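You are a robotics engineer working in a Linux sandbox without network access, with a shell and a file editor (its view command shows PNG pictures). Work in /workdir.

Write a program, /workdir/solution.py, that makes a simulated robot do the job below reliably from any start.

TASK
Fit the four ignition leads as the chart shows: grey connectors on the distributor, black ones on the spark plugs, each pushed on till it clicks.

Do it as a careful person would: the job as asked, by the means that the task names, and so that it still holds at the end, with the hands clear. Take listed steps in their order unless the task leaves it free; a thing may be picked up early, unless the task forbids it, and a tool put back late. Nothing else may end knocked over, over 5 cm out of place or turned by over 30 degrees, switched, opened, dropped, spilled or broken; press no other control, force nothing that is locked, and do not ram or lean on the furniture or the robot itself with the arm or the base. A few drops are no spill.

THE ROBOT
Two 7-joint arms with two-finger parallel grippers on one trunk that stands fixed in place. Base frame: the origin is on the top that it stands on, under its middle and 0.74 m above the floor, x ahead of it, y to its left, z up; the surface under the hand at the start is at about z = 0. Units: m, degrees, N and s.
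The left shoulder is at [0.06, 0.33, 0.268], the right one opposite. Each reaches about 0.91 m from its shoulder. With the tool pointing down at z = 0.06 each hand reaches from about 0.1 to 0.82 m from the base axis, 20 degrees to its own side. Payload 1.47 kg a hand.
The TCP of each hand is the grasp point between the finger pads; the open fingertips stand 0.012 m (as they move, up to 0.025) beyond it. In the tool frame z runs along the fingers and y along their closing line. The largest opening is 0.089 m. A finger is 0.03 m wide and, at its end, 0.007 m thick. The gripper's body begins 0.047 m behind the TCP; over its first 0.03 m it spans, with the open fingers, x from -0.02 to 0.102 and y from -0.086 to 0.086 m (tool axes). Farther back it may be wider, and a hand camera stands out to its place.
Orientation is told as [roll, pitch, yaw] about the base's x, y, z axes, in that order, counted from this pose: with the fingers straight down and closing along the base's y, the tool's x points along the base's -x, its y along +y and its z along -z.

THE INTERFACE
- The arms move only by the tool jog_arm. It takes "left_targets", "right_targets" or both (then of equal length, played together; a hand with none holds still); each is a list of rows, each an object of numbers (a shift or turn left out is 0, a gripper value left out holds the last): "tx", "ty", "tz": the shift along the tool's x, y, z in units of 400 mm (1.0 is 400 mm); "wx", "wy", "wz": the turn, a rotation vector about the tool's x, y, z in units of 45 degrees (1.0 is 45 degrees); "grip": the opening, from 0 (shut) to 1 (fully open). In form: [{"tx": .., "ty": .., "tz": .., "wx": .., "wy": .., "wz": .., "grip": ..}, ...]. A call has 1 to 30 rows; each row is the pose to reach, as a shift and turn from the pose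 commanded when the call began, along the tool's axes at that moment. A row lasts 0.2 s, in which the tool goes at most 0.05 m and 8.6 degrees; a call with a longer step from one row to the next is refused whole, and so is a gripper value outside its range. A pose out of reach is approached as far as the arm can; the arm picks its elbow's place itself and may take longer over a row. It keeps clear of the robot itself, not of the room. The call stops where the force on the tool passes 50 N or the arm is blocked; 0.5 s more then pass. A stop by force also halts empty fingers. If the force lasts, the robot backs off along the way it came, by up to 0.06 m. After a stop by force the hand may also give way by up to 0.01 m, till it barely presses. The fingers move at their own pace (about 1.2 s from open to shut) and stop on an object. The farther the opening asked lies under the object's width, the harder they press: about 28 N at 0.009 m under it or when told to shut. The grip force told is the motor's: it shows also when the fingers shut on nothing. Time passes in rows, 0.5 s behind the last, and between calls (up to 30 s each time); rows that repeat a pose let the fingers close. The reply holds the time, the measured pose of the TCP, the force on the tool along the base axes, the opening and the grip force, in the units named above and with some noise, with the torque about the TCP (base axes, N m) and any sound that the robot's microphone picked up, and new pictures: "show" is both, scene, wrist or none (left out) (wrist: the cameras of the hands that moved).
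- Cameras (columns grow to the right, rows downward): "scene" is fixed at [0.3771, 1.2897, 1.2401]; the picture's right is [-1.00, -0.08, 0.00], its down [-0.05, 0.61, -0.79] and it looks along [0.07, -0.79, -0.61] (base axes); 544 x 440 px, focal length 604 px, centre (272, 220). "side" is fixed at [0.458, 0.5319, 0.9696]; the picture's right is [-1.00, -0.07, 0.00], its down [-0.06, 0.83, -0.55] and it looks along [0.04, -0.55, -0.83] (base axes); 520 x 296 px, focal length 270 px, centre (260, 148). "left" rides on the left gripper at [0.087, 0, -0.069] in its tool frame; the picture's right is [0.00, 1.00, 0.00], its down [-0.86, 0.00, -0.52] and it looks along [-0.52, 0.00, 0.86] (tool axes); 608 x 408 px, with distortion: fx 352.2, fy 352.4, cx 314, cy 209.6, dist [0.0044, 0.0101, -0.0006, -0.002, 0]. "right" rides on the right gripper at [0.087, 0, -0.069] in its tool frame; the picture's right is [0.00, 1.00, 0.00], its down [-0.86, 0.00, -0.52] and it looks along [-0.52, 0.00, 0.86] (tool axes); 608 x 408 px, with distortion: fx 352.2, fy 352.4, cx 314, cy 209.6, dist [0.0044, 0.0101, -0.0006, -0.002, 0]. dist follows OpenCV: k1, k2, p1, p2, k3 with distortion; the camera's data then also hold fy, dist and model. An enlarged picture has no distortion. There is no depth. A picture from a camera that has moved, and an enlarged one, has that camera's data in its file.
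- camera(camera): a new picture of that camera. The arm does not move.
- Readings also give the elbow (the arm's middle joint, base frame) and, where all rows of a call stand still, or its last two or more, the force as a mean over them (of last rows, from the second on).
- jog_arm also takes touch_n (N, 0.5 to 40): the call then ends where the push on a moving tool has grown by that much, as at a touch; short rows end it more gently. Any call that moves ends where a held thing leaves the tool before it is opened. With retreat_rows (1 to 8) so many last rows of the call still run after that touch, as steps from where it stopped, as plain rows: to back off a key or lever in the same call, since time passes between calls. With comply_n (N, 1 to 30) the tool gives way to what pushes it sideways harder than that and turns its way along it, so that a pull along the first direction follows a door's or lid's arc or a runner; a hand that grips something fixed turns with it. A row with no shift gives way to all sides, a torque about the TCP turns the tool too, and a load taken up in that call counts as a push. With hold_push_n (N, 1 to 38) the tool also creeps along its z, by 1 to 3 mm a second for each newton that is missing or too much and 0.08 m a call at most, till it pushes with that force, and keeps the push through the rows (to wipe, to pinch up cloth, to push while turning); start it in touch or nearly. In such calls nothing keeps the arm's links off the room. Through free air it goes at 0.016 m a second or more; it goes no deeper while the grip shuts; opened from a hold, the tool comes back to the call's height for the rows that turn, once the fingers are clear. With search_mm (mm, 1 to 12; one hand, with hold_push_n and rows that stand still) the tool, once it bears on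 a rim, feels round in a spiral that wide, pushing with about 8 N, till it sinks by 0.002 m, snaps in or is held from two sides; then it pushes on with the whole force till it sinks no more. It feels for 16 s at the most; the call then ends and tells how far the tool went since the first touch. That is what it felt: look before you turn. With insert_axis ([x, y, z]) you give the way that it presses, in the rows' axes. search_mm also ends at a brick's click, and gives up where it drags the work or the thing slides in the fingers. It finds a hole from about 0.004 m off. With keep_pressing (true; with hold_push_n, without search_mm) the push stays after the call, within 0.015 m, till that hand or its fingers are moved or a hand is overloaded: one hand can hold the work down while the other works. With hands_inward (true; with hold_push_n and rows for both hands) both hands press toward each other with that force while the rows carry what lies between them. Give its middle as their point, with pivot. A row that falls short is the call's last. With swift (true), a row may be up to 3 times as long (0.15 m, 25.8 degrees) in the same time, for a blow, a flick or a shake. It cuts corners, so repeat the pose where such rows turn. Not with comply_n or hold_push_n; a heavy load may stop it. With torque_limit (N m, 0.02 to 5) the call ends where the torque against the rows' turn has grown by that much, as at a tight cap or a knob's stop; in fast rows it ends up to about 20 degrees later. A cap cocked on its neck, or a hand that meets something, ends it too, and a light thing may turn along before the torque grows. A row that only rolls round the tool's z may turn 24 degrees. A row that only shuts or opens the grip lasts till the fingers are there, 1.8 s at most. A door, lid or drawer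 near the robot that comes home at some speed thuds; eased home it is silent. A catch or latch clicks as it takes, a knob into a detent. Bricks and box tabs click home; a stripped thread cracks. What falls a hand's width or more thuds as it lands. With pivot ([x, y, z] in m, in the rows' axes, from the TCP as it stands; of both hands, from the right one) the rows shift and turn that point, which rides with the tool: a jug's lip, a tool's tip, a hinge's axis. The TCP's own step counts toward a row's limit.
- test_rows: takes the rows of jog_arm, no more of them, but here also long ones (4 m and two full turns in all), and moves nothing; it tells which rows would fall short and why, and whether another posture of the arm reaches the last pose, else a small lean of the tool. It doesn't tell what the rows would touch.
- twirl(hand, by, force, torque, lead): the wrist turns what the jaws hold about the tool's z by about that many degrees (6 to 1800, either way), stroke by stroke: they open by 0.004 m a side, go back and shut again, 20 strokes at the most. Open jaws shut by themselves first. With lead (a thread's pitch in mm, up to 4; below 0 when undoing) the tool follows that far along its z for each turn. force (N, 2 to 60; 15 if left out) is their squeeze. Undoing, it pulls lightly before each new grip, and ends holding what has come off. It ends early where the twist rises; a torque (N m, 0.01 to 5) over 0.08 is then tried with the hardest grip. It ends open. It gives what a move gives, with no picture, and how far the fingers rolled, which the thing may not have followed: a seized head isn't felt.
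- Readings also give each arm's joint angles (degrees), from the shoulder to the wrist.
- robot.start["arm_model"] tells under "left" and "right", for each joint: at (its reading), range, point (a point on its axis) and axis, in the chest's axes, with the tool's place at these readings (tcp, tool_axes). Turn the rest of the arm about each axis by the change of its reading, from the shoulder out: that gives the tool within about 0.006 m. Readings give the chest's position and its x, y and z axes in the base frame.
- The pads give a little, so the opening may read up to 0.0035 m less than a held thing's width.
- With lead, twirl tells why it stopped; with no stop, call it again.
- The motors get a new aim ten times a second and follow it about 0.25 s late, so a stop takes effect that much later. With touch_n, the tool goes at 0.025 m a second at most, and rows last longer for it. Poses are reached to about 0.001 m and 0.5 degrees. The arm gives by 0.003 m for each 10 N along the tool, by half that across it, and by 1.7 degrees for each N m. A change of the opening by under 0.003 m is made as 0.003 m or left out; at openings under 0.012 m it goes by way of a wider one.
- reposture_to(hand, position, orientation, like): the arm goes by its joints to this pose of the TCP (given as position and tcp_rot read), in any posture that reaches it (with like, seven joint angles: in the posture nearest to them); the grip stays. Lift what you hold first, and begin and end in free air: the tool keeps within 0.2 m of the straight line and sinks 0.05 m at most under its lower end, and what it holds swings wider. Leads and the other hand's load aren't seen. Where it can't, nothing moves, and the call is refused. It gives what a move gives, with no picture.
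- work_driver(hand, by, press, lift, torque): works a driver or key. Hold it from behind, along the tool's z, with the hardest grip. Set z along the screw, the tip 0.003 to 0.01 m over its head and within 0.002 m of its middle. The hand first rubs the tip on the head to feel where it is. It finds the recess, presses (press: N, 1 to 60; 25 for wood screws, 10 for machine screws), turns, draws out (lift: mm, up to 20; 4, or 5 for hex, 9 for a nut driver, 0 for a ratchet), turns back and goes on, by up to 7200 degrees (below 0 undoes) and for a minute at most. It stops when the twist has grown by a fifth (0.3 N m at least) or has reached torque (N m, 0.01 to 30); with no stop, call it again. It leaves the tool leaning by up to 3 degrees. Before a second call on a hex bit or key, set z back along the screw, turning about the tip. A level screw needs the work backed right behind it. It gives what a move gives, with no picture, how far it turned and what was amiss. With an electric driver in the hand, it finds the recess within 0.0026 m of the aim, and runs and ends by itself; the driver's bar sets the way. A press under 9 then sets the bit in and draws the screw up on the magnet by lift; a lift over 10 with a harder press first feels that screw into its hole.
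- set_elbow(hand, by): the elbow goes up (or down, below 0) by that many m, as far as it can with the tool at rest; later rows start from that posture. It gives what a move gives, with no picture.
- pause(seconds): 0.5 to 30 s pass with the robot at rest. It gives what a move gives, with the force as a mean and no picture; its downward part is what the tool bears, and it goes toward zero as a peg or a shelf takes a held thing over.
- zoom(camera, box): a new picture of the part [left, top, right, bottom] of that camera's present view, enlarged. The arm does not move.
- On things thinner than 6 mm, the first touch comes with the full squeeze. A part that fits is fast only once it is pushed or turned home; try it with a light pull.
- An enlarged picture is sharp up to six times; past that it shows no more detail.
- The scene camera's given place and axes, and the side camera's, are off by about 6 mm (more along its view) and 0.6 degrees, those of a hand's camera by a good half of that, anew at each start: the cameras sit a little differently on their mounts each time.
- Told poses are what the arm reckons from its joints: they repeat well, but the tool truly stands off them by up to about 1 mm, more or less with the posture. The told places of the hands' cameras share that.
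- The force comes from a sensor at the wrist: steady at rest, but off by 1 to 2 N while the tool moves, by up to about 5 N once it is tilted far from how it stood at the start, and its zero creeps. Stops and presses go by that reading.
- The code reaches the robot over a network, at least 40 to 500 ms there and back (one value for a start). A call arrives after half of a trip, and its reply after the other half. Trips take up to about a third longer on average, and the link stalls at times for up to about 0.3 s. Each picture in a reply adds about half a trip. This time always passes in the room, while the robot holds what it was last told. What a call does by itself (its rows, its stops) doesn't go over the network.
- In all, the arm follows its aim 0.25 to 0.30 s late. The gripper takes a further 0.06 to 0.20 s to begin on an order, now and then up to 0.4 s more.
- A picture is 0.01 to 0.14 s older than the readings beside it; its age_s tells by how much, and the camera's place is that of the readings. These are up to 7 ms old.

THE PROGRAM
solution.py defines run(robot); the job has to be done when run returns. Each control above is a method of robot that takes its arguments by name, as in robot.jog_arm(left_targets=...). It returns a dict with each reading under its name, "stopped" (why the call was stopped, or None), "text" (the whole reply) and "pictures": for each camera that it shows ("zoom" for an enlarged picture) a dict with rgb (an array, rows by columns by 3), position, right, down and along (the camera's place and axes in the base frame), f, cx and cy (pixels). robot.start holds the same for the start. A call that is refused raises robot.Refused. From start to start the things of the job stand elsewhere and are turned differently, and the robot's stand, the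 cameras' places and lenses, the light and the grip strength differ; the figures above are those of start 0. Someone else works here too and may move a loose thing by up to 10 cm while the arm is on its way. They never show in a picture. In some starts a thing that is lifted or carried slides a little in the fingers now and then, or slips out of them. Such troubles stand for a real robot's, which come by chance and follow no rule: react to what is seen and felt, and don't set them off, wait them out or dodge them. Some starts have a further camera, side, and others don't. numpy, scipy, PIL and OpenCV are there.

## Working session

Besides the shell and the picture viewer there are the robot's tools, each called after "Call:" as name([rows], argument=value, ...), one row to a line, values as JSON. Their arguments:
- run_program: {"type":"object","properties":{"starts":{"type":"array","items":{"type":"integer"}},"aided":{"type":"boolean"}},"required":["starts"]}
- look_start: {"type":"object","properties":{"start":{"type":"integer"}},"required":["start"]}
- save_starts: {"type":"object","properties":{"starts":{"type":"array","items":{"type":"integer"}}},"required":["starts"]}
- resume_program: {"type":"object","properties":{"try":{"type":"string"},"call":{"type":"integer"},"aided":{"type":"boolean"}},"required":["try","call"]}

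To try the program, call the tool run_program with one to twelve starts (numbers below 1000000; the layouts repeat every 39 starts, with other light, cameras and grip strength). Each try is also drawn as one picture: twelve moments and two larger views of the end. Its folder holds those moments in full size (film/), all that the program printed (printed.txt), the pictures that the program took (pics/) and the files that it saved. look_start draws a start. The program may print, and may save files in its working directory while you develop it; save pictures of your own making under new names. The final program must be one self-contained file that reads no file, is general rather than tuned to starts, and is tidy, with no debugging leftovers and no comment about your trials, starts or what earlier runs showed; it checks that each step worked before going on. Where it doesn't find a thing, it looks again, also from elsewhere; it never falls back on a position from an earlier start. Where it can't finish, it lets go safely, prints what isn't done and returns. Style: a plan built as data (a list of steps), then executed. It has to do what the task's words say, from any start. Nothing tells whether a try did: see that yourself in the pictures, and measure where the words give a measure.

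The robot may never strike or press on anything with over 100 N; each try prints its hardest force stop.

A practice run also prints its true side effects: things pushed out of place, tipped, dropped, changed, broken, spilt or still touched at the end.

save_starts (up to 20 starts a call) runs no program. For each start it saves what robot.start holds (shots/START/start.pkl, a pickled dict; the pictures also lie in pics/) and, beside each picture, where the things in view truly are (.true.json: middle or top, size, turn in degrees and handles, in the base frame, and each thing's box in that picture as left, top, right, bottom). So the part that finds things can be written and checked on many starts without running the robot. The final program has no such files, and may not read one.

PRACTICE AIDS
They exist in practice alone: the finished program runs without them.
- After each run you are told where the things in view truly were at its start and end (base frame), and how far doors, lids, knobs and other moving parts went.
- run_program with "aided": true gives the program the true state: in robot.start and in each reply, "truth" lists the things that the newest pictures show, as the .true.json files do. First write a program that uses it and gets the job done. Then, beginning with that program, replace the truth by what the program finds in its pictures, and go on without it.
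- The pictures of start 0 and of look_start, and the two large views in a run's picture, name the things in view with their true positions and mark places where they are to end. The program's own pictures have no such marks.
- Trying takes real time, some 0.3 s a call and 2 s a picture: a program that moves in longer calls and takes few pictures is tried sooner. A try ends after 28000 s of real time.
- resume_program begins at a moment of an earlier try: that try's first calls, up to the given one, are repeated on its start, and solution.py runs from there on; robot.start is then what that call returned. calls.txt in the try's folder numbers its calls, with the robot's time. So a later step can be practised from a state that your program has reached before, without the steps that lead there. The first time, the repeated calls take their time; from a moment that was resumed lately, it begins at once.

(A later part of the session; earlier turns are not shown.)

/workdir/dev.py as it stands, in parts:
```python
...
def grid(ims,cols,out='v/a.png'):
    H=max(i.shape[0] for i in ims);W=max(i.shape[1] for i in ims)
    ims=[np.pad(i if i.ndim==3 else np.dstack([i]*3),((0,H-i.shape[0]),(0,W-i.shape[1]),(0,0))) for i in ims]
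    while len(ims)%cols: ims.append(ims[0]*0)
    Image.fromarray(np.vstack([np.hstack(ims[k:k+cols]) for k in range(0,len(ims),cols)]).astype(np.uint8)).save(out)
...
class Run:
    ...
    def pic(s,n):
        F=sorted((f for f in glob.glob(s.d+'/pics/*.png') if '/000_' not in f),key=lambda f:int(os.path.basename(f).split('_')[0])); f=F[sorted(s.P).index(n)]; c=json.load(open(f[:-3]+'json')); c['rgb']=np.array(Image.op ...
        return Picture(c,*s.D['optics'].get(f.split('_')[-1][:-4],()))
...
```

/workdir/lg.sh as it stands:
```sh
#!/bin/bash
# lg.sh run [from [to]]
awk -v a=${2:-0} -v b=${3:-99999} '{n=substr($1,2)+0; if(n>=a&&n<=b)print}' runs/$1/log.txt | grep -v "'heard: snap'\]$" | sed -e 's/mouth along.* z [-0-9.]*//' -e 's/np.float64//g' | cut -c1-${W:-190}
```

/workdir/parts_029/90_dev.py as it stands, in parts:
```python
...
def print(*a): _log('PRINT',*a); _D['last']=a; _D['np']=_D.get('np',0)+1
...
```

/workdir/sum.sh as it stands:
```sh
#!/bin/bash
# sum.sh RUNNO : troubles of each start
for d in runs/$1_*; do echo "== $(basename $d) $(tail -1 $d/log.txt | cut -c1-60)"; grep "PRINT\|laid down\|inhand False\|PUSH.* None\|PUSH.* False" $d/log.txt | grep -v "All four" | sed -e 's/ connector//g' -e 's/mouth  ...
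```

Call:
run_program(starts=[157,159,161,163,164,165,167,168,169,170], aided=true)

```text
start 157: the program ran to its end; ended at 1102 s after 575 calls; force stops 0; side effects: none; picture: runs/032_start157/film.png
truly, at the start (base frame, m): red ignition lead middle [0.649, -0.391, 0.005]; short grey connector middle [0.59, -0.474, 0.01], turned 135.0 degrees; long black connector middle [0.544, -0.441, 0.009], turned 135.0 degrees; red ignition lead middle [0.64, -0.248, 0.005]; short grey connector middle [0.625, -0.351, 0.01], turned 156.0 degrees; long black connector middle [0.569, -0.338, 0.009], turned 156.0 degrees; red ignition lead middle [0.235, 0.121, 0.005]; short grey connector middle [0.242, 0.017, 0.01], turned 168.0 degrees; long black connector middle [0.186, 0.018, 0.009], turned 168.0 degrees; red ignition lead middle [0.141, 0.01, 0.005]; short grey connector middle [0.1, -0.091, 0.01], turned 122.0 degrees; long black connector middle [0.062, -0.049, 0.009], turned 122.0 degrees
truly, at the end (base frame, m): red ignition lead middle [0.568, -0.081, 0.117]; short grey connector middle [0.495, -0.111, 0.075], turned 134.0 degrees; long black connector middle [0.472, -0.15, 0.15], turned 135.0 degrees; red ignition lead middle [0.58, -0.092, 0.129]; short grey connector middle [0.475, -0.091, 0.103], turned 133.0 degrees; long black connector middle [0.529, -0.206, 0.151], turned 135.0 degrees; red ignition lead middle [0.478, 0.013, 0.095]; short grey connector middle [0.475, -0.091, 0.047], turned 134.0 degrees; long black connector middle [0.359, -0.037, 0.15], turned 135.0 degrees; red ignition lead middle [0.483, 0.005, 0.118]; short grey connector middle [0.455, -0.071, 0.075], turned 134.0 degrees; long black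 connector middle [0.416, -0.093, 0.15], turned 135.0 degrees
('All four leads are fitted.',) 0

start 159: the program ran to its end; ended at 1007 s after 584 calls; force stops 0; side effects: none; picture: runs/032_start159/film.png
truly, at the start (base frame, m): red ignition lead middle [0.805, -0.34, 0.005]; short grey connector middle [0.754, -0.431, 0.01], turned 135.0 degrees; long black connector middle [0.707, -0.399, 0.009], turned 136.0 degrees; red ignition lead middle [0.783, -0.21, 0.005]; short grey connector middle [0.728, -0.299, 0.01], turned 133.0 degrees; long black connector middle [0.683, -0.265, 0.009], turned 133.0 degrees; red ignition lead middle [0.353, 0.179, 0.005]; short grey connector middle [0.32, 0.08, 0.01], turned 146.0 degrees; long black connector middle [0.268, 0.103, 0.009], turned 146.0 degrees; red ignition lead middle [0.165, 0.183, 0.005]; short grey connector middle [0.125, 0.087, 0.01], turned 142.0 degrees; long black connector middle [0.075, 0.113, 0.009], turned 142.0 degrees; wiring chart middle [0.572, -0.59, 0.133], turned 146.0 degrees
truly, at the end (base frame, m): red ignition lead middle [0.611, -0.057, 0.134]; short grey connector middle [0.51, -0.056, 0.103], turned 133.0 degrees; long black connector middle [0.564, -0.171, 0.15], turned 135.0 degrees; red ignition lead middle [0.6, -0.045, 0.121]; short grey connector middle [0.53, -0.076, 0.075], turned 133.0 degrees; long black connector middle [0.508, -0.115, 0.15], turned 135.0 degrees; red ignition lead middle [0.514, 0.049, 0.098]; short grey connector middle [0.51, -0.055, 0.047], turned 136.0 degrees; long black connector middle [0.395, -0.001, 0.151], turned 136.0 degrees; red ignition lead middle [0.535, 0.034, 0.119]; short grey connector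 middle [0.491, -0.035, 0.076], turned 135.0 degrees; long black connector middle [0.451, -0.058, 0.15], turned 135.0 degrees; wiring chart middle [0.572, -0.59, 0.133], turned 146.0 degrees
('All four leads are fitted.',) 0

start 161: the program ran to its end; ended at 950 s after 516 calls; force stops 0; side effects: none; picture: runs/032_start161/film.png
truly, at the start (base frame, m): red ignition lead middle [0.72, -0.389, 0.005]; short grey connector middle [0.669, -0.48, 0.01], turned 135.0 degrees; long black connector middle [0.622, -0.447, 0.009], turned 135.0 degrees; red ignition lead middle [0.669, -0.266, 0.005]; short grey connector middle [0.635, -0.364, 0.01], turned 146.0 degrees; long black connector middle [0.583, -0.341, 0.009], turned 146.0 degrees; red ignition lead middle [0.296, 0.154, 0.005]; short grey connector middle [0.239, 0.067, 0.01], turned 131.0 degrees; long black connector middle [0.194, 0.102, 0.009], turned 131.0 degrees; red ignition lead middle [0.141, 0.075, 0.005]; short grey connector middle [0.157, -0.032, 0.01], turned 162.0 degrees; long black connector middle [0.1, -0.025, 0.009], turned 162.0 degrees; wiring chart middle [0.411, -0.642, 0.133], turned 139.0 degrees
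truly, at the end (base frame, m): red ignition lead middle [0.575, -0.085, 0.133]; short grey connector middle [0.475, -0.091, 0.103], turned 134.0 degrees; long black connector middle [0.529, -0.206, 0.151], turned 136.0 degrees; red ignition lead middle [0.561, -0.068, 0.124]; short grey connector middle [0.495, -0.11, 0.075], turned 134.0 degrees; long black connector middle [0.472, -0.15, 0.15], turned 135.0 degrees; red ignition lead middle [0.479, 0.014, 0.097]; short grey connector middle [0.475, -0.091, 0.048], turned 136.0 degrees; long black connector middle [0.359, -0.037, 0.15], turned 135.0 degrees; red ignition lead middle [0.487, 0.005, 0.126]; short grey connector middle [0.455, -0.071, 0.076], turned 135.0 degrees; long black connector middle [0.416, -0.093, 0.15], turned 135.0 degrees; wiring chart middle [0.411, -0.642, 0.133], turned 139.0 degrees
('All four leads are fitted.',) 0

start 163: the program ran to its end; ended at 1098 s after 587 calls; force stops 0; side effects: none; picture: runs/032_start163/film.png
truly, at the start (base frame, m): red ignition lead middle [0.742, -0.362, 0.005]; short grey connector middle [0.704, -0.46, 0.01], turned 143.0 degrees; long black connector middle [0.653, -0.435, 0.009], turned 143.0 degrees; red ignition lead middle [0.645, -0.302, 0.005]; short grey connector middle [0.608, -0.4, 0.01], turned 143.0 degrees; long black connector middle [0.557, -0.374, 0.009], turned 144.0 degrees; red ignition lead middle [0.229, 0.088, 0.005]; short grey connector middle [0.212, -0.015, 0.01], turned 155.0 degrees; long black connector middle [0.157, 0.0, 0.009], turned 155.0 degrees; red ignition lead middle [0.104, 0.186, 0.005]; short grey connector middle [0.092, 0.083, 0.01], turned 157.0 degrees; long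 black connector middle [0.036, 0.095, 0.009], turned 157.0 degrees; wiring chart middle [0.441, -0.647, 0.133], turned 132.0 degrees
truly, at the end (base frame, m): red ignition lead middle [0.575, -0.091, 0.132]; short grey connector middle [0.475, -0.091, 0.103], turned 133.0 degrees; long black connector middle [0.529, -0.206, 0.151], turned 135.0 degrees; red ignition lead middle [0.569, -0.082, 0.118]; short grey connector middle [0.495, -0.111, 0.075], turned 134.0 degrees; long black connector middle [0.472, -0.15, 0.15], turned 135.0 degrees; red ignition lead middle [0.499, -0.003, 0.117]; short grey connector middle [0.455, -0.071, 0.076], turned 133.0 degrees; long black connector middle [0.416, -0.093, 0.15], turned 136.0 degrees; red ignition lead middle [0.478, 0.014, 0.096]; short grey connector middle [0.475, -0.091, 0.047], turned 136.0 degrees; long black connector middle [0.359, -0.037, 0.15], turned 135.0 degrees; wiring chart middle [0.441, -0.647, 0.133], turned 132.0 degrees
('All four leads are fitted.',) 0

start 164: the program ran to its end; ended at 1048 s after 550 calls; force stops 0; side effects: none; picture: runs/032_start164/film.png
truly, at the start (base frame, m): red ignition lead middle [0.757, -0.439, 0.005]; short grey connector middle [0.692, -0.521, 0.01], turned 126.0 degrees; long black connector middle [0.651, -0.481, 0.009], turned 126.0 degrees; red ignition lead middle [0.708, -0.33, 0.005]; short grey connector middle [0.62, -0.386, 0.01], turned 107.0 degrees; long black connector middle [0.595, -0.335, 0.009], turned 107.0 degrees; red ignition lead middle [0.323, 0.204, 0.005]; short grey connector middle [0.29, 0.105, 0.01], turned 146.0 degrees; long black connector middle [0.238, 0.128, 0.009], turned 146.0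 degrees; red ignition lead middle [0.131, 0.004, 0.005]; short grey connector middle [0.125, -0.1, 0.01], turned 161.0 degrees; long black connector middle [0.069, -0.092, 0.009], turned 161.0 degrees
truly, at the end (base frame, m): red ignition lead middle [0.575, -0.091, 0.133]; short grey connector middle [0.475, -0.091, 0.104], turned 131.0 degrees; long black connector middle [0.529, -0.206, 0.151], turned 135.0 degrees; red ignition lead middle [0.568, -0.081, 0.118]; short grey connector middle [0.495, -0.111, 0.075], turned 134.0 degrees; long black connector middle [0.472, -0.15, 0.15], turned 135.0 degrees; red ignition lead middle [0.479, 0.014, 0.097]; short grey connector middle [0.475, -0.091, 0.048], turned 136.0 degrees; long black connector middle [0.359, -0.037, 0.15], turned 135.0 degrees; red ignition lead middle [0.498, -0.003, 0.118]; short grey connector middle [0.455, -0.071, 0.076], turned 132.0 degrees; long black connector middle [0.416, -0.093, 0.15], turned 136.0 degrees; wiring chart middle [0.48, -0.647, 0.133], turned 119.0 degrees
('All four leads are fitted.',) 0

start 165: the program ran to its end; ended at 1173 s after 635 calls; force stops 0; side effects: none; picture: runs/032_start165/film.png
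truly, at the start (base frame, m): red ignition lead middle [0.744, -0.357, 0.005]; short grey connector middle [0.685, -0.443, 0.01], turned 130.0 degrees; long black connector middle [0.642, -0.406, 0.009], turned 130.0 degrees; red ignition lead middle [0.696, -0.219, 0.005]; short grey connector middle [0.639, -0.306, 0.01], turned 131.0 degrees; long black connector middle [0.594, -0.27, 0.009], turned 131.0 degrees; red ignition lead middle [0.236, 0.081, 0.005]; short grey connector middle [0.152, 0.019, 0.01], turned 111.0 degrees; long black connector middle [0.122, 0.067, 0.009], turned 111.0 degrees; red ignition lead middle [0.23, 0.251, 0.005]; short grey connector middle [0.176, 0.162, 0.01], turned 133.0 degrees; long black connector middle [0.131, 0.195, 0.009], turned 133.0 degrees; wiring chart middle [0.42, -0.535, 0.133], turned 154.0 degrees
truly, at the end (base frame, m): red ignition lead middle [0.565, -0.009, 0.121]; short grey connector middle [0.495, -0.04, 0.075], turned 133.0 degrees; long black connector middle [0.472, -0.079, 0.15], turned 135.0 degrees; red ignition lead middle [0.501, 0.069, 0.117]; short grey connector middle [0.455, -0.001, 0.075], turned 135.0 degrees; long black connector middle [0.417, -0.022, 0.149], turned 134.0 degrees; red ignition lead middle [0.576, -0.021, 0.134]; short grey connector middle [0.475, -0.021, 0.103], turned 132.0 degrees; long black connector middle [0.529, -0.136, 0.15], turned 135.0 degrees; red ignition lead middle [0.478, 0.085, 0.096]; short grey connector middle [0.475, -0.02, 0.048], turned 136.0 degrees; long black connector middle [0.359, 0.034, 0.15], turned 135.0 degrees; wiring chart middle [0.42, -0.535, 0.133], turned 154.0 degrees
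('All four leads are fitted.',) 0

start 167: the program ran to its end; ended at 1181 s after 593 calls; force stops 0; side effects: none; picture: runs/032_start167/film.png
truly, at the start (base frame, m): red ignition lead middle [0.793, -0.386, 0.006]; short grey connector middle [0.711, -0.451, 0.01], turned 113.0 degrees; long black connector middle [0.679, -0.4, 0.01], turned 110.0 degrees; red ignition lead middle [0.676, -0.398, 0.005]; short grey connector middle [0.581, -0.443, 0.01], turned 100.0 degrees; long black connector middle [0.562, -0.39, 0.009], turned 100.0 degrees; red ignition lead middle [0.295, 0.193, 0.005]; short grey connector middle [0.297, 0.088, 0.01], turned 166.0 degrees; long black connector middle [0.24, 0.092, 0.009], turned 166.0 degrees; red ignition lead middle [0.211, 0.266, 0.005]; short grey connector middle [0.158, 0.176, 0.01], turned 134.0 degrees; long black connector middle [0.112, 0.21, 0.009], turned 134.0 degrees; wiring chart middle [0.426, -0.589, 0.133], turned 155.0 degrees
truly, at the end (base frame, m): red ignition lead middle [0.575, -0.091, 0.131]; short grey connector middle [0.475, -0.091, 0.103], turned 133.0 degrees; long black connector middle [0.529, -0.207, 0.15], turned 135.0 degrees; red ignition lead middle [0.569, -0.082, 0.117]; short grey connector middle [0.495, -0.111, 0.075], turned 134.0 degrees; long black connector middle [0.472, -0.15, 0.15], turned 135.0 degrees; red ignition lead middle [0.479, 0.014, 0.097]; short grey connector middle [0.475, -0.091, 0.047], turned 135.0 degrees; long black connector middle [0.359, -0.037, 0.15], turned 135.0 degrees; red ignition lead middle [0.498, -0.002, 0.116]; short grey connector middle [0.455, -0.071, 0.076], turned 133.0 degrees; long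 black connector middle [0.416, -0.093, 0.15], turned 135.0 degrees; wiring chart middle [0.426, -0.589, 0.133], turned 155.0 degrees
('All four leads are fitted.',) 0

start 168: the program ran to its end; ended at 1417 s after 803 calls; force stops 1, the hardest at 62 N; side effects: none; picture: runs/032_start168/film.png
truly, at the start (base frame, m): red ignition lead middle [0.811, -0.368, 0.005]; short grey connector middle [0.716, -0.411, 0.01], turned 99.0 degrees; long black connector middle [0.697, -0.357, 0.009], turned 99.0 degrees; red ignition lead middle [0.699, -0.232, 0.005]; short grey connector middle [0.612, -0.291, 0.01], turned 108.0 degrees; long black connector middle [0.585, -0.24, 0.009], turned 108.0 degrees; red ignition lead middle [0.324, 0.101, 0.005]; short grey connector middle [0.243, 0.035, 0.01], turned 113.0 degrees; long black connector middle [0.212, 0.083, 0.009], turned 114.0 degrees; red ignition lead middle [0.231, 0.25, 0.005]; short grey connector middle [0.149, 0.184, 0.01], turned 113.0 degrees; long black connector middle [0.118, 0.232, 0.009], turned 113.0 degrees
truly, at the end (base frame, m): red ignition lead middle [0.558, -0.064, 0.125]; short grey connector middle [0.495, -0.111, 0.076], turned 133.0 degrees; long black connector middle [0.472, -0.15, 0.15], turned 136.0 degrees; red ignition lead middle [0.5, -0.002, 0.119]; short grey connector middle [0.455, -0.071, 0.075], turned 135.0 degrees; long black connector middle [0.416, -0.093, 0.15], turned 135.0 degrees; red ignition lead middle [0.479, 0.013, 0.096]; short grey connector middle [0.475, -0.091, 0.048], turned 132.0 degrees; long black connector middle [0.359, -0.037, 0.15], turned 135.0 degrees; red ignition lead middle [0.575, -0.086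, 0.128]; short grey connector middle [0.475, -0.091, 0.103], turned 134.0 degrees; long black connector middle [0.529, -0.207, 0.15], turned 135.0 degrees; wiring chart middle [0.492, -0.641, 0.133], turned 131.0 degrees
('All four leads are fitted.',) 3

start 169: the program ran to its end; ended at 1096 s after 612 calls; force stops 0; side effects: none; picture: runs/032_start169/film.png
truly, at the start (base frame, m): red ignition lead middle [0.759, -0.389, 0.005]; short grey connector middle [0.743, -0.489, 0.01], turned 162.0 degrees; long black connector middle [0.687, -0.481, 0.009], turned 162.0 degrees; red ignition lead middle [0.772, -0.276, 0.005]; short grey connector middle [0.721, -0.367, 0.01], turned 135.0 degrees; long black connector middle [0.674, -0.335, 0.009], turned 135.0 degrees; red ignition lead middle [0.261, 0.083, 0.005]; short grey connector middle [0.25, -0.021, 0.01], turned 158.0 degrees; long black connector middle [0.194, -0.01, 0.009], turned 158.0 degrees; red ignition lead middle [0.192, 0.142, 0.005]; short grey connector middle [0.143, 0.05, 0.01], turned 136.0 degrees; long black connector middle [0.095, 0.082, 0.009], turned 136.0 degrees
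truly, at the end (base frame, m): red ignition lead middle [0.601, -0.12, 0.119]; short grey connector middle [0.53, -0.146, 0.075], turned 133.0 degrees; long black connector middle [0.508, -0.185, 0.15], turned 136.0 degrees; red ignition lead middle [0.613, -0.131, 0.129]; short grey connector middle [0.51, -0.127, 0.103], turned 132.0 degrees; long black connector middle [0.564, -0.242, 0.15], turned 135.0 degrees; red ignition lead middle [0.533, -0.038, 0.117]; short grey connector middle [0.49, -0.107, 0.075], turned 133.0 degrees; long black connector middle [0.451, -0.129, 0.15], turned 135.0 degrees; red ignition lead middle [0.514, -0.022, 0.097]; short grey connector middle [0.51, -0.126, 0.048], turned 135.0 degrees; long black connector middle [0.394, -0.072, 0.15], turned 135.0 degrees; wiring chart middle [0.581, -0.683, 0.133], turned 143.0 degrees
('All four leads are fitted.',) 0

start 170: the program ran to its end; ended at 941 s after 516 calls; force stops 0; side effects: none; picture: runs/032_start170/film.png
truly, at the start (base frame, m): red ignition lead middle [0.779, -0.394, 0.005]; short grey connector middle [0.686, -0.441, 0.01], turned 102.0 degrees; long black connector middle [0.665, -0.389, 0.009], turned 102.0 degrees; red ignition lead middle [0.718, -0.173, 0.005]; short grey connector middle [0.682, -0.271, 0.01], turned 145.0 degrees; long black connector middle [0.631, -0.247, 0.009], turned 145.0 degrees; red ignition lead middle [0.281, 0.225, 0.005]; short grey connector middle [0.291, 0.121, 0.01], turned 170.0 degrees; long black connector middle [0.234, 0.121, 0.009], turned 170.0 degrees; red ignition lead middle [0.141, 0.178, 0.005]; short grey connector middle [0.09, 0.087, 0.01], turned 135.0 degrees; long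 black connector middle [0.043, 0.12, 0.009], turned 135.0 degrees; wiring chart middle [0.469, -0.488, 0.133], turned 142.0 degrees
truly, at the end (base frame, m): red ignition lead middle [0.575, -0.02, 0.133]; short grey connector middle [0.476, -0.02, 0.103], turned 132.0 degrees; long black connector middle [0.529, -0.136, 0.151], turned 135.0 degrees; red ignition lead middle [0.568, -0.01, 0.119]; short grey connector middle [0.495, -0.04, 0.075], turned 134.0 degrees; long black connector middle [0.472, -0.079, 0.15], turned 135.0 degrees; red ignition lead middle [0.479, 0.084, 0.097]; short grey connector middle [0.475, -0.02, 0.048], turned 135.0 degrees; long black connector middle [0.359, 0.034, 0.15], turned 135.0 degrees; red ignition lead middle [0.5, 0.069, 0.118]; short grey connector middle [0.455, 0.0, 0.076], turned 135.0 degrees; long black connector middle [0.416, -0.023, 0.15], turned 134.0 degrees; wiring chart middle [0.469, -0.488, 0.133], turned 142.0 degrees
('All four leads are fitted.',) 0
```

```bash
cd /workdir; ./sum.sh 032 | grep -v "inhand False right.*cable\|PUSH left.*False" ; grep -n "force\|50 N" runs/032_start168/log.txt | cut -c1-200
```

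```text
== 032_start157 [573 1102s] PRINT All four leads are fitted.
== 032_start159 [577 1007s] PRINT All four leads are fitted.
== 032_start161 [512 950s] PRINT All four leads are fitted.
== 032_start163 [583 1098s] PRINT All four leads are fitted.
== 032_start164 [546 1048s] PRINT All four leads are fitted.
== 032_start165 [627 1173s] PRINT All four leads are fitted.
[507 982s] inhand False left hold [-2.736 -0.    17.354] pitch 2.4 w 0.0151 black 0.87 at [0.03 0.28 0.3 ] err 0.5mm 0.4deg 
== 032_start167 [587 1181s] PRINT All four leads are fitted.
== 032_start168 [785 1417s] PRINT All four leads are fitted.
[394 767s] PRINT grey on tower 2: the grey slipped out of the right hand
[536 1010s] PRINT grey on tower 1: the right fingers stopped at 0 mm, which is not the cable's width
[644 1159s] PRINT grey on tower 1: the right hand did not get there: out of reach
== 032_start169 [605 1096s] PRINT All four leads are fitted.
== 032_start170 [510 941s] PRINT All four leads are fitted.
244:[647 1164s]     jog_arm stopped in row 4 (right hand): the force on the tool passed its limit at 62 N (the readings are from after the stop) (hand on the other arm); the commanded pose is now the 
```

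```bash
cd /workdir && W=260 ./lg.sh 032_start168 370 400; echo; W=300 ./lg.sh 032_start168 505 665; sed -n 636,652p runs/032_start168/calls.txt | cut -c1-200
```

```text
[370 717s] confirm black connector 1.09 at [0.038 0.29  0.215] err 2.2mm 35.2deg 
[372 721s] closed left hold [-2.626 -0.     9.034] pitch 1.9 w 0.0152
[374 730s] inhand False right hold [ 0.909 -0.    21.317] pitch 0.1 w 0.0061 cable 0.80 at [-0.01  0.12  0.32]
[376 735s] let go right
[379 742s] REFUSED reposture_to it found no way there; nothing moved
[380 744s] presented left [147.9, 74.0, -161.2, 125.1, 29.7, 109.1, -19.7]
[387 754s] hanging grey connector 0.73 at [0.041 0.276 0.262] err 6.3mm 21.5deg  off [10.381 -9.359 12.286] axis [ 0.439 -0.026  0.898]
[390 759s] confirm grey connector 0.78 at [0.043 0.274 0.261] err 4.4mm 21.1deg 
[392 763s] closed right hold [-3.115  0.    18.883] pitch 19.8 w 0.0186
[393 765s]     jog_arm stopped in row 7 (right hand): the held thing left the tool; the commanded pose is now the measured one []
[394 767s] PRINT grey connector on tower 2: the grey connector slipped out of the right hand
[398 775s] REFUSED reposture_to it found no way there; nothing moved
[399 776s] presented left [147.2, 74.3, -161.2, 125.0, 29.9, 109.4, -20.0]

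[505 954s] REFUSED reposture_to it found no way there; nothing moved
[507 961s]     jog_arm None ['right hand out of reach, approached as far as the arm can: row 2 (row 2: the arm would meet the other arm; short by 0.026 m and 1.0 degrees)']
[508 962s]     jog_arm None ['right hand out of reach, approached as far as the arm can: row 1 (row 1: the arm would meet the other arm; short by 0.032 m and 1.0 degrees)']
[510 963s]     jog_arm None ['right hand out of reach, approached as far as the arm can: row 1 (row 1: the arm would meet the other arm; short by 0.026 m and 6.0 degrees)']
[512 965s]     jog_arm None ['right hand out of reach, approached as far as the arm can: row 1 (row 1: the arm would meet the other arm; short by 0.034 m and 5.0 degrees)']
[513 965s] scan [-0.02  0.45  0.  ] grey 0.86 at [-0.014  0.421  0.032] err 26.0mm 7.0deg | black 1.06 at [-0.015  0.479  0.009] err 1.8mm 0.7deg
[513 965s] REFUSED reposture_to it found no way there; nothing moved
[514 976s]     jog_arm None ['right hand out of reach, approached as far as the arm can: row 1 (row 1: the arm would meet the other arm; short by 0.032 m and 2.0 degrees)']
[515 976s]     jog_arm None ['right hand out of reach, approached as far as the arm can: row 1 (row 1: the arm would meet the other arm; short by 0.034 m and 2.0 degrees)']
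[517 978s]     jog_arm None ['right hand out of reach, approached as far as the arm can: row 1 (row 1: the arm would meet the other arm; short by 0.027 m and 6.0 degrees)']
[519 979s]     jog_arm None ['right hand out of reach, approached as far as the arm can: row 1 (row 1: the arm would meet the other arm; short by 0.029 m and 5.0 degrees)']
[520 979s] scan [-0.01  0.42  0.03] grey 0.87 at [-0.022  0.423  0.018] err 9.0mm 0.5deg | black 1.06 at [-0.015  0.479  0.009] err 1.8mm 0.7deg
[521 979s]     test_rows None ['right hand would fall short: row 1, 2, 3 (row 1: the arm would meet the other arm; short by 0.119 m ']
[521 979s] grasp 3 67 3.7
[522 979s]     test_rows None ['right hand would fall short: row 1, 2, 3 (row 1: the arm would meet the other arm; short by 0.104 m ']
[523 979s]     test_rows None ['right hand would fall short: row 1, 2, 3 (row 1: the arm would meet the other arm; short by 0.098 m ']
[524 979s]     test_rows None ['right hand would fall short: row 1, 2, 3 (row 1: the arm would meet the other arm; short by 0.094 m ']
[525 979s]     test_rows None ['right hand would fall short: row 1, 2, 3 (row 1: the arm would meet the other arm; short by 0.089 m ']
[526 979s]     test_rows None ['right hand would fall short: row 1, 2, 3 (row 1: the arm would meet the other arm; short by 0.055 m ']
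[527 979s] grasp 7 61 (4.5, 'right', -6, 0.021, True, 'cable 1.00 at [0.075 0.384 0.021]')
[532 999s] confirm cable 0.80 at [0.075 0.384 0.021]
[536 1010s] let go right
[536 1010s] close_on TROUBLE the right fingers stopped at 0 mm, which is not the cable's width
[536 1010s] PRINT grey connector on tower 1: the right fingers stopped at 0 mm, which is not the cable's width
[542 1018s]     jog_arm None ['right hand out of reach, approached as far as the arm can: row 1 (row 1: the arm would meet the other arm; short by 0.014 m and 3.0 degrees)']
[544 1019s]     jog_arm None ['right hand out of reach, approached as far as the arm can: row 1 (row 1: the arm would meet the other arm; short by 0.033 m and 6.0 degrees)']
[545 1019s] scan [-0.02  0.45  0.  ] grey 0.86 at [-0.017  0.421  0.026] err 19.1mm 4.9deg | black 1.05 at [-0.015  0.479  0.009] err 1.9mm 0.6deg
[546 1028s]     jog_arm None ['right hand out of reach, approached as far as the arm can: row 1 (row 1: the arm would meet the other arm; short by 0.013 m and 0.0 degrees)']
[552 1035s]     jog_arm None ['right hand out of reach, approached as far as the arm can: row 3 (row 3: the arm would meet the other arm; short by 0.024 m and 5.0 degrees)']
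[553 1035s] scan [-0.02  0.42  0.03] grey 0.89 at [-0.026  0.424  0.01 ] err 1.0mm 1.3deg | black 1.06 at [-0.015  0.479  0.009] err 2.1mm 0.9deg
[554 1035s]     test_rows None ['right hand would fall short: row 1, 2, 3 (row 1: the arm would meet the other arm; short by 0.083 m ']
[554 1035s] grasp 3 81 3.4
[555 1035s]     test_rows None ['right hand would fall short: row 1, 2, 3 (row 1: the arm would meet the other arm; short by 0.09 m a']
[556 1035s]     test_rows None ['right hand would fall short: row 1, 2, 3 (row 1: the arm would meet the other arm; short by 0.097 m ']
[557 1035s]     test_rows None ['right hand would fall short: row 1, 2, 3 (row 1: the arm would meet the other arm; short by 0.089 m ']
[558 1035s]     test_rows None ['right hand would fall short: row 1, 2, 3 (row 1: the arm would meet the other arm; short by 0.101 m ']
[559 1035s]     test_rows None ['right hand would fall short: row 1, 2, 3 (row 1: the arm would meet the other arm; short by 0.095 m ']
[560 1035s]     test_rows None ['right hand would fall short: row 1, 2, 3 (row 1: the arm would meet the other arm; short by 0.106 m ']
[561 1035s]     test_rows None ['right hand would fall short: row 1, 2, 3 (row 1: the arm would meet the other arm; short by 0.101 m ']
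[562 1035s]     test_rows None ['right hand would fall short: row 1, 2, 3 (row 1: the arm would meet the other arm; short by 0.112 m ']
[563 1035s]     test_rows None ['right hand would fall short: row 1, 2 (row 1: the arm would meet the other arm; short by 0.088 m and']
[564 1035s]     test_rows None ['right hand would fall short: row 1, 2, 3 (row 1: the arm would meet the other arm; short by 0.106 m ']
[565 1035s]     test_rows None ['right hand would fall short: row 1, 2 (row 1: the arm would meet the other arm; short by 0.095 m and']
[566 1035s]     test_rows None ['right hand would fall short: row 1, 2, 3 (row 1: the arm would meet the other arm; short by 0.111 m ']
[567 1035s]     test_rows None ['right hand would fall short: row 1, 2, 3 (row 1: the arm would meet the other arm; short by 0.148 m ']
[568 1035s]     test_rows None ['right hand would fall short: row 1, 2, 3 (row 1: the arm would meet the other arm; short by 0.117 m ']
[569 1035s]     test_rows None ['right hand would fall short: row 1, 2, 3 (row 1: the arm would meet the other arm; short by 0.125 m ']
[570 1035s]     test_rows None ['right hand would fall short: row 1, 2, 3 (row 1: the arm would meet the other arm; short by 0.117 m ']
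[571 1035s]     test_rows None ['right hand would fall short: row 1, 2, 3 (row 1: the arm would meet the other arm; short by 0.133 m ']
[572 1035s]     test_rows None ['right hand would fall short: row 1, 2, 3 (row 1: the arm would meet the other arm; short by 0.123 m ']
[573 1035s]     test_rows None ['right hand would fall short: row 1, 2, 3 (row 1: the arm would meet the other arm; short by 0.14 m a']
[574 1035s]     test_rows None ['right hand would fall short: row 1, 2, 3 (row 1: the arm would meet the other arm; short by 0.139 m ']
[574 1035s] grasp 7 61 7.2
[581 1054s] scan [-0.3   0.22  0.  ] 
[581 1054s] grasp 7 61 7.2
[589 1064s] scan [-0.13  0.32  0.  ] grey 0.86 at [-0.026  0.424  0.01 ] err 0.8mm 2.0deg | black 1.05 at [-0.015  0.478  0.009] err 2.4mm 0.7deg
[589 1064s] grasp 7 61 7.2
[590 1070s] REFUSED reposture_to it found no way there; nothing moved
[591 1076s]     jog_arm None ['right hand out of reach, approached as far as the arm can: row 23 (row 23: the arm is stretched; short by 0.031 m and 1.0 degrees)']
[592 1077s]     jog_arm None ['right hand out of reach, approached as far as the arm can: row 1 (row 1: the arm is stretched; short by 0.033 m and 1.0 degrees)']
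[597 1083s] scan [-0.1  -0.35  0.  ] 
[597 1083s] grasp 7 61 7.2
[605 1096s] scan [0.02 0.   0.  ] 
[605 1096s] grasp 7 61 7.2
[613 1112s] scan [-0.15  0.    0.12] 
[613 1112s] grasp 7 61 7.2
[620 1125s] scan [-0.3  0.   0. ] 
[620 1125s] grasp 7 61 7.2
[621 1127s] REFUSED reposture_to it found no way there; nothing moved
[622 1132s]     jog_arm None ['right hand out of reach, approached as far as the arm can: row 16 (row 16: the arm is stretched; short by 0.008 m and 0.0 degrees)']
[623 1132s]     jog_arm None ['right hand out of reach, approached as far as the arm can: row 1 (row 1: the arm is stretched; short by 0.03 m and 1.0 degrees)']
[625 1134s]     jog_arm None ['right hand out of reach, approached as far as the arm can: row 1 (row 1: the arm is stretched; short by 0.033 m and 4.0 degrees)']
[628 1136s] scan [-0.06 -0.55  0.  ] 
[628 1136s] grasp 7 61 7.2
[634 1145s]     test_rows None ["left hand would fall short: row 2, 3 (row 2: the arm would meet the robot's body; short by 0.077 m a"]
[635 1145s]     test_rows None ["left hand would fall short: row 3 (row 3: the arm would meet the robot's body; short by 0.007 m and "]
[638 1151s]     test_rows None ['right hand would fall short: row 1, 2, 3 (row 1: the arm would meet the other arm; short by 0.027 m ']
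[639 1151s]     test_rows None ['right hand would fall short: row 2, 3 (row 2: the arm would meet the other arm; short by 0.131 m and']
[640 1151s]     test_rows None ['right hand would fall short: row 1 (row 1: the arm would meet the other arm; short by 0.007 m and 0.']
[640 1151s] grasp 30 56 (10.81, 'right', -6, 0.015, True, 'cable 1.00 at [0.015 0.406 0.009]')
[643 1158s]     jog_arm None ['right hand out of reach, approached as far as the arm can: row 3 (row 3: the arm would meet the other arm; short by 0.025 m and 0.0 degrees)']
[644 1159s]     jog_arm None ['right hand out of reach, approached as far as the arm can: row 1 (row 1: the arm would meet the other arm; short by 0.018 m and 0.0 degrees)']
[644 1159s] PRINT grey connector on tower 1: the right hand did not get there: out of reach
[646 1162s]     jog_arm None ['right hand out of reach, approached as far as the arm can: row 1 (row 1: the arm would meet the other arm; short by 0.029 m and 0.0 degrees)']
[646 1162s] REFUSED reposture_to it found no way there; nothing moved
[647 1164s]     jog_arm stopped in row 4 (right hand): the force on the tool passed its limit at 62 N (the readings are from after the stop) (hand on the other arm); the commanded pose is now the measured one []
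[648 1166s]     jog_arm stopped in row 2 (left hand): the arm was blocked (upper arm on the other arm); the commanded pose is now the measured one []
[650 1168s]     jog_arm stopped in row 2 (right hand): the arm was blocked (hand on the other arm); the commanded pose is now the measured one []
[652 1170s]     jog_arm stopped in row 1 (left hand): the arm was blocked (upper arm on the other arm); the commanded pose is now the measured one ["right hand out of reach, approached as far as the arm can: row 1 (row 1: the arm would meet the robot's body; short by 0.027 m and 6.0 degrees)"]
[653 1170s] scan [-0.02  0.45  0.  ] grey 0.87 at [-0.016  0.424  0.03 ] err 22.8mm 8.5deg | black 1.05 at [-0.016  0.48   0.009] err 2.0mm 0.4deg
[654 1181s]     jog_arm None ['right hand out of reach, approached as far as the arm can: row 1 (row 1: the arm would meet the other arm; short by 0.02 m and 0.0 degrees)']
[655 1183s]     reposture_to stopped (left hand): the arm was blocked (arm near the other arm); the commanded pose is now the measured one []
[656 1184s]     jog_arm None ['right hand out of reach, approached as far as the arm can: row 2 (row 2: the arm would meet the other arm; short by 0.023 m and 3.0 degrees)']
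[660 1188s]     jog_arm None ['right hand out of reach, approached as far as the arm can: row 4 (row 4: the arm would meet the other arm; short by 0.027 m and 6.0 degrees)']
[661 1188s] scan [-0.02  0.42  0.03] grey 0.87 at [-0.027  0.425  0.01 ] err 1.0mm 0.3deg | black 1.05 at [-0.016  0.48   0.009] err 1.9mm 0.6deg
[662 1188s] grasp 3 131 (0.24, 'right', 0, 0.034, True, 'grey connector 0.87 at [-0.027  0.425  0.01 ] err 1.0mm 0.3deg ')
[663 1200s] REFUSED reposture_to it found no way there; nothing moved
[664 1202s]     jog_arm None ['right hand out of reach, approached as far as the arm can: row 6 (row 6: the arm would meet the other arm; short by 0.004 m and 8.0 degrees)']
636 1149.3 s reposture_to
637 1151.3 s jog_arm
638 1151.5 s test_rows
639 1151.8 s test_rows
640 1152.1 s test_rows
641 1154.0 s jog_arm
642 1156.9 s reposture_to
643 1158.3 s jog_arm
644 1159.3 s jog_arm
645 1161.3 s jog_arm
646 1162.3 s jog_arm
647 1164.5 s jog_arm
648 1165.6 s jog_arm
649 1165.8 s camera
650 1168.5 s jog_arm
651 1168.8 s camera
652 1169.7 s jog_arm
```

```bash
cd /workdir && W=200 ./lg.sh 032_start168 664 700; cat > t32.py <<'EOF'
from dev import *
R=Run('032_start168')
for n in (503,504,505,506,507,508,513,527,528,529,530,531,536,537,538,539,540,541,542,629,630,631,632,633,634,635,636,637,640,641,642,643,644,645,646,647,648,650,652,654,655,656,663,664,665,666):
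    s=R.D['snaps'].get(n)
    if s: print(n,{h:(p[0].round(3).tolist(),p[1][:,0].round(2).tolist(),p[1][:,2].round(2).tolist()) for h,p in s['aim'].items() if h=='right' or n>628})
grid([R.pic(n).rgb for n in (509,649,653,657)],2)
EOF
python t32.py | cut -c1-200; ls runs/032_start168/film
```

```text
[664 1202s]     jog_arm None ['right hand out of reach, approached as far as the arm can: row 6 (row 6: the arm would meet the other arm; short by 0.004 m and 8.0 degrees)']
[667 1208s] confirm grey connector 0.66 at [-0.028  0.426  0.01 ] err 2.0mm 0.2deg 
[669 1215s] closed right hold [-3.484  0.    21.747] pitch 19.7 w 0.0171
[673 1232s] presented right [81.7, -1.2, -10.7, 85.7, -0.6, 95.6, 80.9]
[682 1248s] hanging black connector 1.07 at [0.039 0.289 0.22 ] err 2.7mm 18.9deg  off [-0.    -0.935  0.382] axis [ 0.397 -0.096  0.913]
[685 1258s] confirm black connector 1.07 at [0.04  0.289 0.22 ] err 2.4mm 19.0deg 
[687 1261s] closed left hold [-2.746 -0.     8.922] pitch 2.1 w 0.0156
[690 1270s] inhand True right hold [-3.553 -0.    21.678] pitch 17.7 w 0.0171 grey connector 0.74 at [-0.01  0.12  0.32] err 1.5mm 2.8deg 
[691 1270s] inhand True left hold [-4.187  0.     7.378] pitch 0.8 w 0.0156 black connector 0.75 at [0.028 0.28  0.302] err 3.4mm 1.9deg 
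[694 1277s] inhand True right hold [-3.606 -0.    21.625] pitch 17.4 w 0.0205 grey connector 0.98 at [0.035 0.    0.104] err 1.8mm 2.1deg 
503 {'right': ([0.768, -0.47, 0.3], [0.58, 0.72, 0.38], [0.43, 0.12, -0.89])}
504 {'right': ([0.768, -0.47, 0.3], [0.58, 0.72, 0.38], [0.43, 0.12, -0.89])}
505 {'right': ([0.768, -0.47, 0.3], [0.58, 0.72, 0.38], [0.43, 0.12, -0.89])}
506 {'right': ([0.28, 0.207, 0.3], [0.7, 0.71, 0.06], [0.06, 0.02, -1.0])}
507 {'right': ([0.256, 0.243, 0.301], [0.7, 0.71, 0.04], [0.04, 0.02, -1.0])}
508 {'right': ([0.257, 0.243, 0.301], [0.7, 0.71, 0.04], [0.04, 0.02, -1.0])}
513 {'right': ([0.256, 0.242, 0.301], [0.7, 0.71, 0.05], [0.04, 0.03, -1.0])}
527 {'right': ([0.256, 0.242, 0.301], [0.7, 0.71, 0.05], [0.04, 0.03, -1.0])}
528 {'right': ([0.256, 0.242, 0.301], [0.7, 0.71, 0.05], [0.04, 0.03, -1.0])}
529 {'right': ([0.246, 0.235, 0.3], [0.93, 0.37, -0.0], [0.04, -0.1, -0.99])}
530 {'right': ([0.246, 0.235, 0.155], [0.93, 0.37, -0.0], [0.04, -0.1, -0.99])}
531 {'right': ([0.246, 0.235, 0.095], [0.93, 0.37, -0.0], [0.04, -0.1, -0.99])}
536 {'right': ([0.247, 0.233, 0.08], [0.93, 0.37, -0.0], [0.04, -0.1, -0.99])}
537 {'right': ([0.247, 0.233, 0.08], [0.93, 0.37, -0.0], [0.04, -0.1, -0.99])}
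538 {'right': ([0.247, 0.233, 0.3], [0.93, 0.37, -0.0], [0.04, -0.1, -0.99])}
539 {'right': ([0.244, 0.257, 0.3], [0.9, 0.43, 0.02], [0.02, 0.01, -1.0])}
540 {'right': ([0.244, 0.257, 0.284], [0.9, 0.43, 0.02], [0.02, 0.01, -1.0])}
541 {'right': ([0.244, 0.257, 0.284], [0.9, 0.43, 0.02], [0.02, 0.01, -1.0])}
542 {'right': ([0.234, 0.24, 0.286], [0.9, 0.42, 0.07], [0.05, 0.07, -1.0])}
629 {'left': ([-0.03, 0.75, 0.35], [-0.17, 0.98, 0.0], [0.0, 0.0, -1.0]), 'right': ([0.79, -0.456, 0.3], [0.79, 0.48, 0.38], [0.45, -0.03, -0.89])}
630 {'left': ([-0.03, 0.75, 0.35], [-0.17, 0.98, 0.0], [0.0, 0.0, -1.0]), 'right': ([0.583, -0.308, 0.33], [0.7, 0.71, 0.0], [0.0, 0.0, -1.0])}
631 {'left': ([-0.03, 0.75, 0.35], [-0.17, 0.98, 0.0], [0.0, 0.0, -1.0]), 'right': ([0.583, -0.308, 0.33], [0.7, 0.71, 0.0], [0.0, 0.0, -1.0])}
632 {'left': ([0.42, 0.42, 0.35], [1.0, 0.0, 0.0], [0.0, 0.0, -1.0]), 'right': ([0.583, -0.308, 0.33], [0.7, 0.71, 0.0], [0.0, 0.0, -1.0])}
633 {'left': ([0.42, 0.42, 0.35], [1.0, 0.0, 0.0], [0.0, 0.0, -1.0]), 'right': ([0.583, -0.308, 0.33], [0.7, 0.71, 0.0], [0.0, 0.0, -1.0])}
634 {'left': ([0.42, 0.42, 0.35], [1.0, 0.0, 0.0], [0.0, 0.0, -1.0]), 'right': ([0.583, -0.308, 0.33], [0.7, 0.71, 0.0], [0.0, 0.0, -1.0])}
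635 {'left': ([0.42, 0.42, 0.35], [1.0, 0.0, 0.0], [0.0, 0.0, -1.0]), 'right': ([0.583, -0.308, 0.33], [0.7, 0.71, 0.0], [0.0, 0.0, -1.0])}
636 {'left': ([-0.03, 0.75, 0.35], [-0.17, 0.98, 0.0], [0.0, 0.0, -1.0]), 'right': ([0.583, -0.308, 0.33], [0.7, 0.71, 0.0], [0.0, 0.0, -1.0])}
637 {'left': ([-0.03, 0.75, 0.35], [-0.17, 0.98, 0.0], [0.0, 0.0, -1.0]), 'right': ([0.583, -0.308, 0.33], [0.7, 0.71, 0.0], [0.0, 0.0, -1.0])}
640 {'left': ([-0.03, 0.75, 0.35], [-0.17, 0.98, 0.0], [0.0, 0.0, -1.0]), 'right': ([0.583, -0.308, 0.33], [0.7, 0.71, 0.0], [0.0, 0.0, -1.0])}
641 {'left': ([-0.03, 0.75, 0.35], [-0.17, 0.98, 0.0], [0.0, 0.0, -1.0]), 'right': ([0.583, -0.308, 0.33], [0.7, 0.71, 0.0], [0.0, 0.0, -1.0])}
642 {'left': ([-0.03, 0.75, 0.35], [-0.17, 0.98, 0.0], [0.0, 0.0, -1.0]), 'right': ([0.195, 0.21, 0.3], [0.93, 0.36, -0.09], [-0.05, -0.13, -0.99])}
643 {'left': ([-0.03, 0.75, 0.35], [-0.17, 0.98, 0.0], [0.0, 0.0, -1.0]), 'right': ([0.194, 0.21, 0.234], [0.93, 0.36, -0.09], [-0.04, -0.13, -0.99])}
644 {'left': ([-0.03, 0.75, 0.35], [-0.17, 0.98, 0.0], [0.0, 0.0, -1.0]), 'right': ([0.194, 0.21, 0.234], [0.93, 0.36, -0.09], [-0.05, -0.13, -0.99])}
645 {'left': ([-0.03, 0.75, 0.35], [-0.17, 0.98, 0.0], [0.0, 0.0, -1.0]), 'right': ([0.194, 0.21, 0.234], [0.93, 0.36, -0.09], [-0.05, -0.13, -0.99])}
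646 {'left': ([-0.03, 0.75, 0.35], [-0.17, 0.98, 0.0], [0.0, 0.0, -1.0]), 'right': ([0.197, 0.206, 0.233], [0.93, 0.36, -0.09], [-0.04, -0.14, -0.99])}
647 {'left': ([-0.03, 0.75, 0.35], [-0.17, 0.98, 0.0], [0.0, 0.0, -1.0]), 'right': ([0.211, 0.222, 0.236], [0.79, 0.61, -0.08], [-0.02, -0.1, -0.99])}
648 {'left': ([-0.03, 0.75, 0.35], [-0.17, 0.98, 0.0], [0.0, 0.0, -1.0]), 'right': ([0.202, 0.226, 0.239], [0.68, 0.74, -0.05], [-0.02, -0.05, -1.0])}
650 {'left': ([-0.03, 0.75, 0.35], [-0.17, 0.98, 0.0], [0.0, 0.0, -1.0]), 'right': ([0.201, 0.227, 0.241], [0.66, 0.75, -0.03], [-0.01, -0.03, -1.0])}
652 {'left': ([-0.03, 0.75, 0.35], [-0.17, 0.98, 0.0], [0.0, 0.0, -1.0]), 'right': ([0.199, 0.227, 0.24], [0.66, 0.75, -0.04], [-0.02, -0.03, -1.0])}
654 {'left': ([-0.03, 0.75, 0.35], [-0.17, 0.98, 0.0], [0.0, 0.0, -1.0]), 'right': ([0.199, 0.226, 0.25], [0.66, 0.75, -0.03], [-0.01, -0.04, -1.0])}
655 {'left': ([-0.03, 0.75, 0.35], [-0.17, 0.98, 0.0], [0.0, 0.0, -1.0]), 'right': ([0.239, 0.211, 0.205], [0.4, 0.88, -0.26], [-0.03, -0.27, -0.96])}
656 {'left': ([-0.03, 0.75, 0.35], [-0.17, 0.98, 0.0], [0.0, 0.0, -1.0]), 'right': ([0.228, 0.233, 0.228], [0.41, 0.89, -0.18], [-0.02, -0.19, -0.98])}
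663 {'left': ([-0.03, 0.75, 0.35], [-0.17, 0.98, 0.0], [0.0, 0.0, -1.0]), 'right': ([0.145, 0.196, 0.301], [0.36, 0.85, 0.39], [0.2, 0.34, -0.92])}
664 {'left': ([-0.03, 0.75, 0.35], [-0.17, 0.98, 0.0], [0.0, 0.0, -1.0]), 'right': ([0.162, 0.196, 0.3], [0.73, 0.68, -0.0], [-0.04, 0.03, -1.0])}
665 {'left': ([-0.03, 0.75, 0.35], [-0.17, 0.98, 0.0], [0.0, 0.0, -1.0]), 'right': ([0.176, 0.195, 0.146], [0.87, 0.36, -0.34], [-0.32, -0.13, -0.94])}
666 {'left': ([-0.03, 0.75, 0.35], [-0.17, 0.98, 0.0], [0.0, 0.0, -1.0]), 'right': ([0.176, 0.195, 0.086], [0.87, 0.36, -0.34], [-0.32, -0.13, -0.94])}
00_0s.png
01_38s.png
02_94s.png
03_138s.png
04_230s.png
05_317s.png
06_496s.png
07_698s.png
08_865s.png
09_1012s.png
10_1255s.png
11_1417s.png
```

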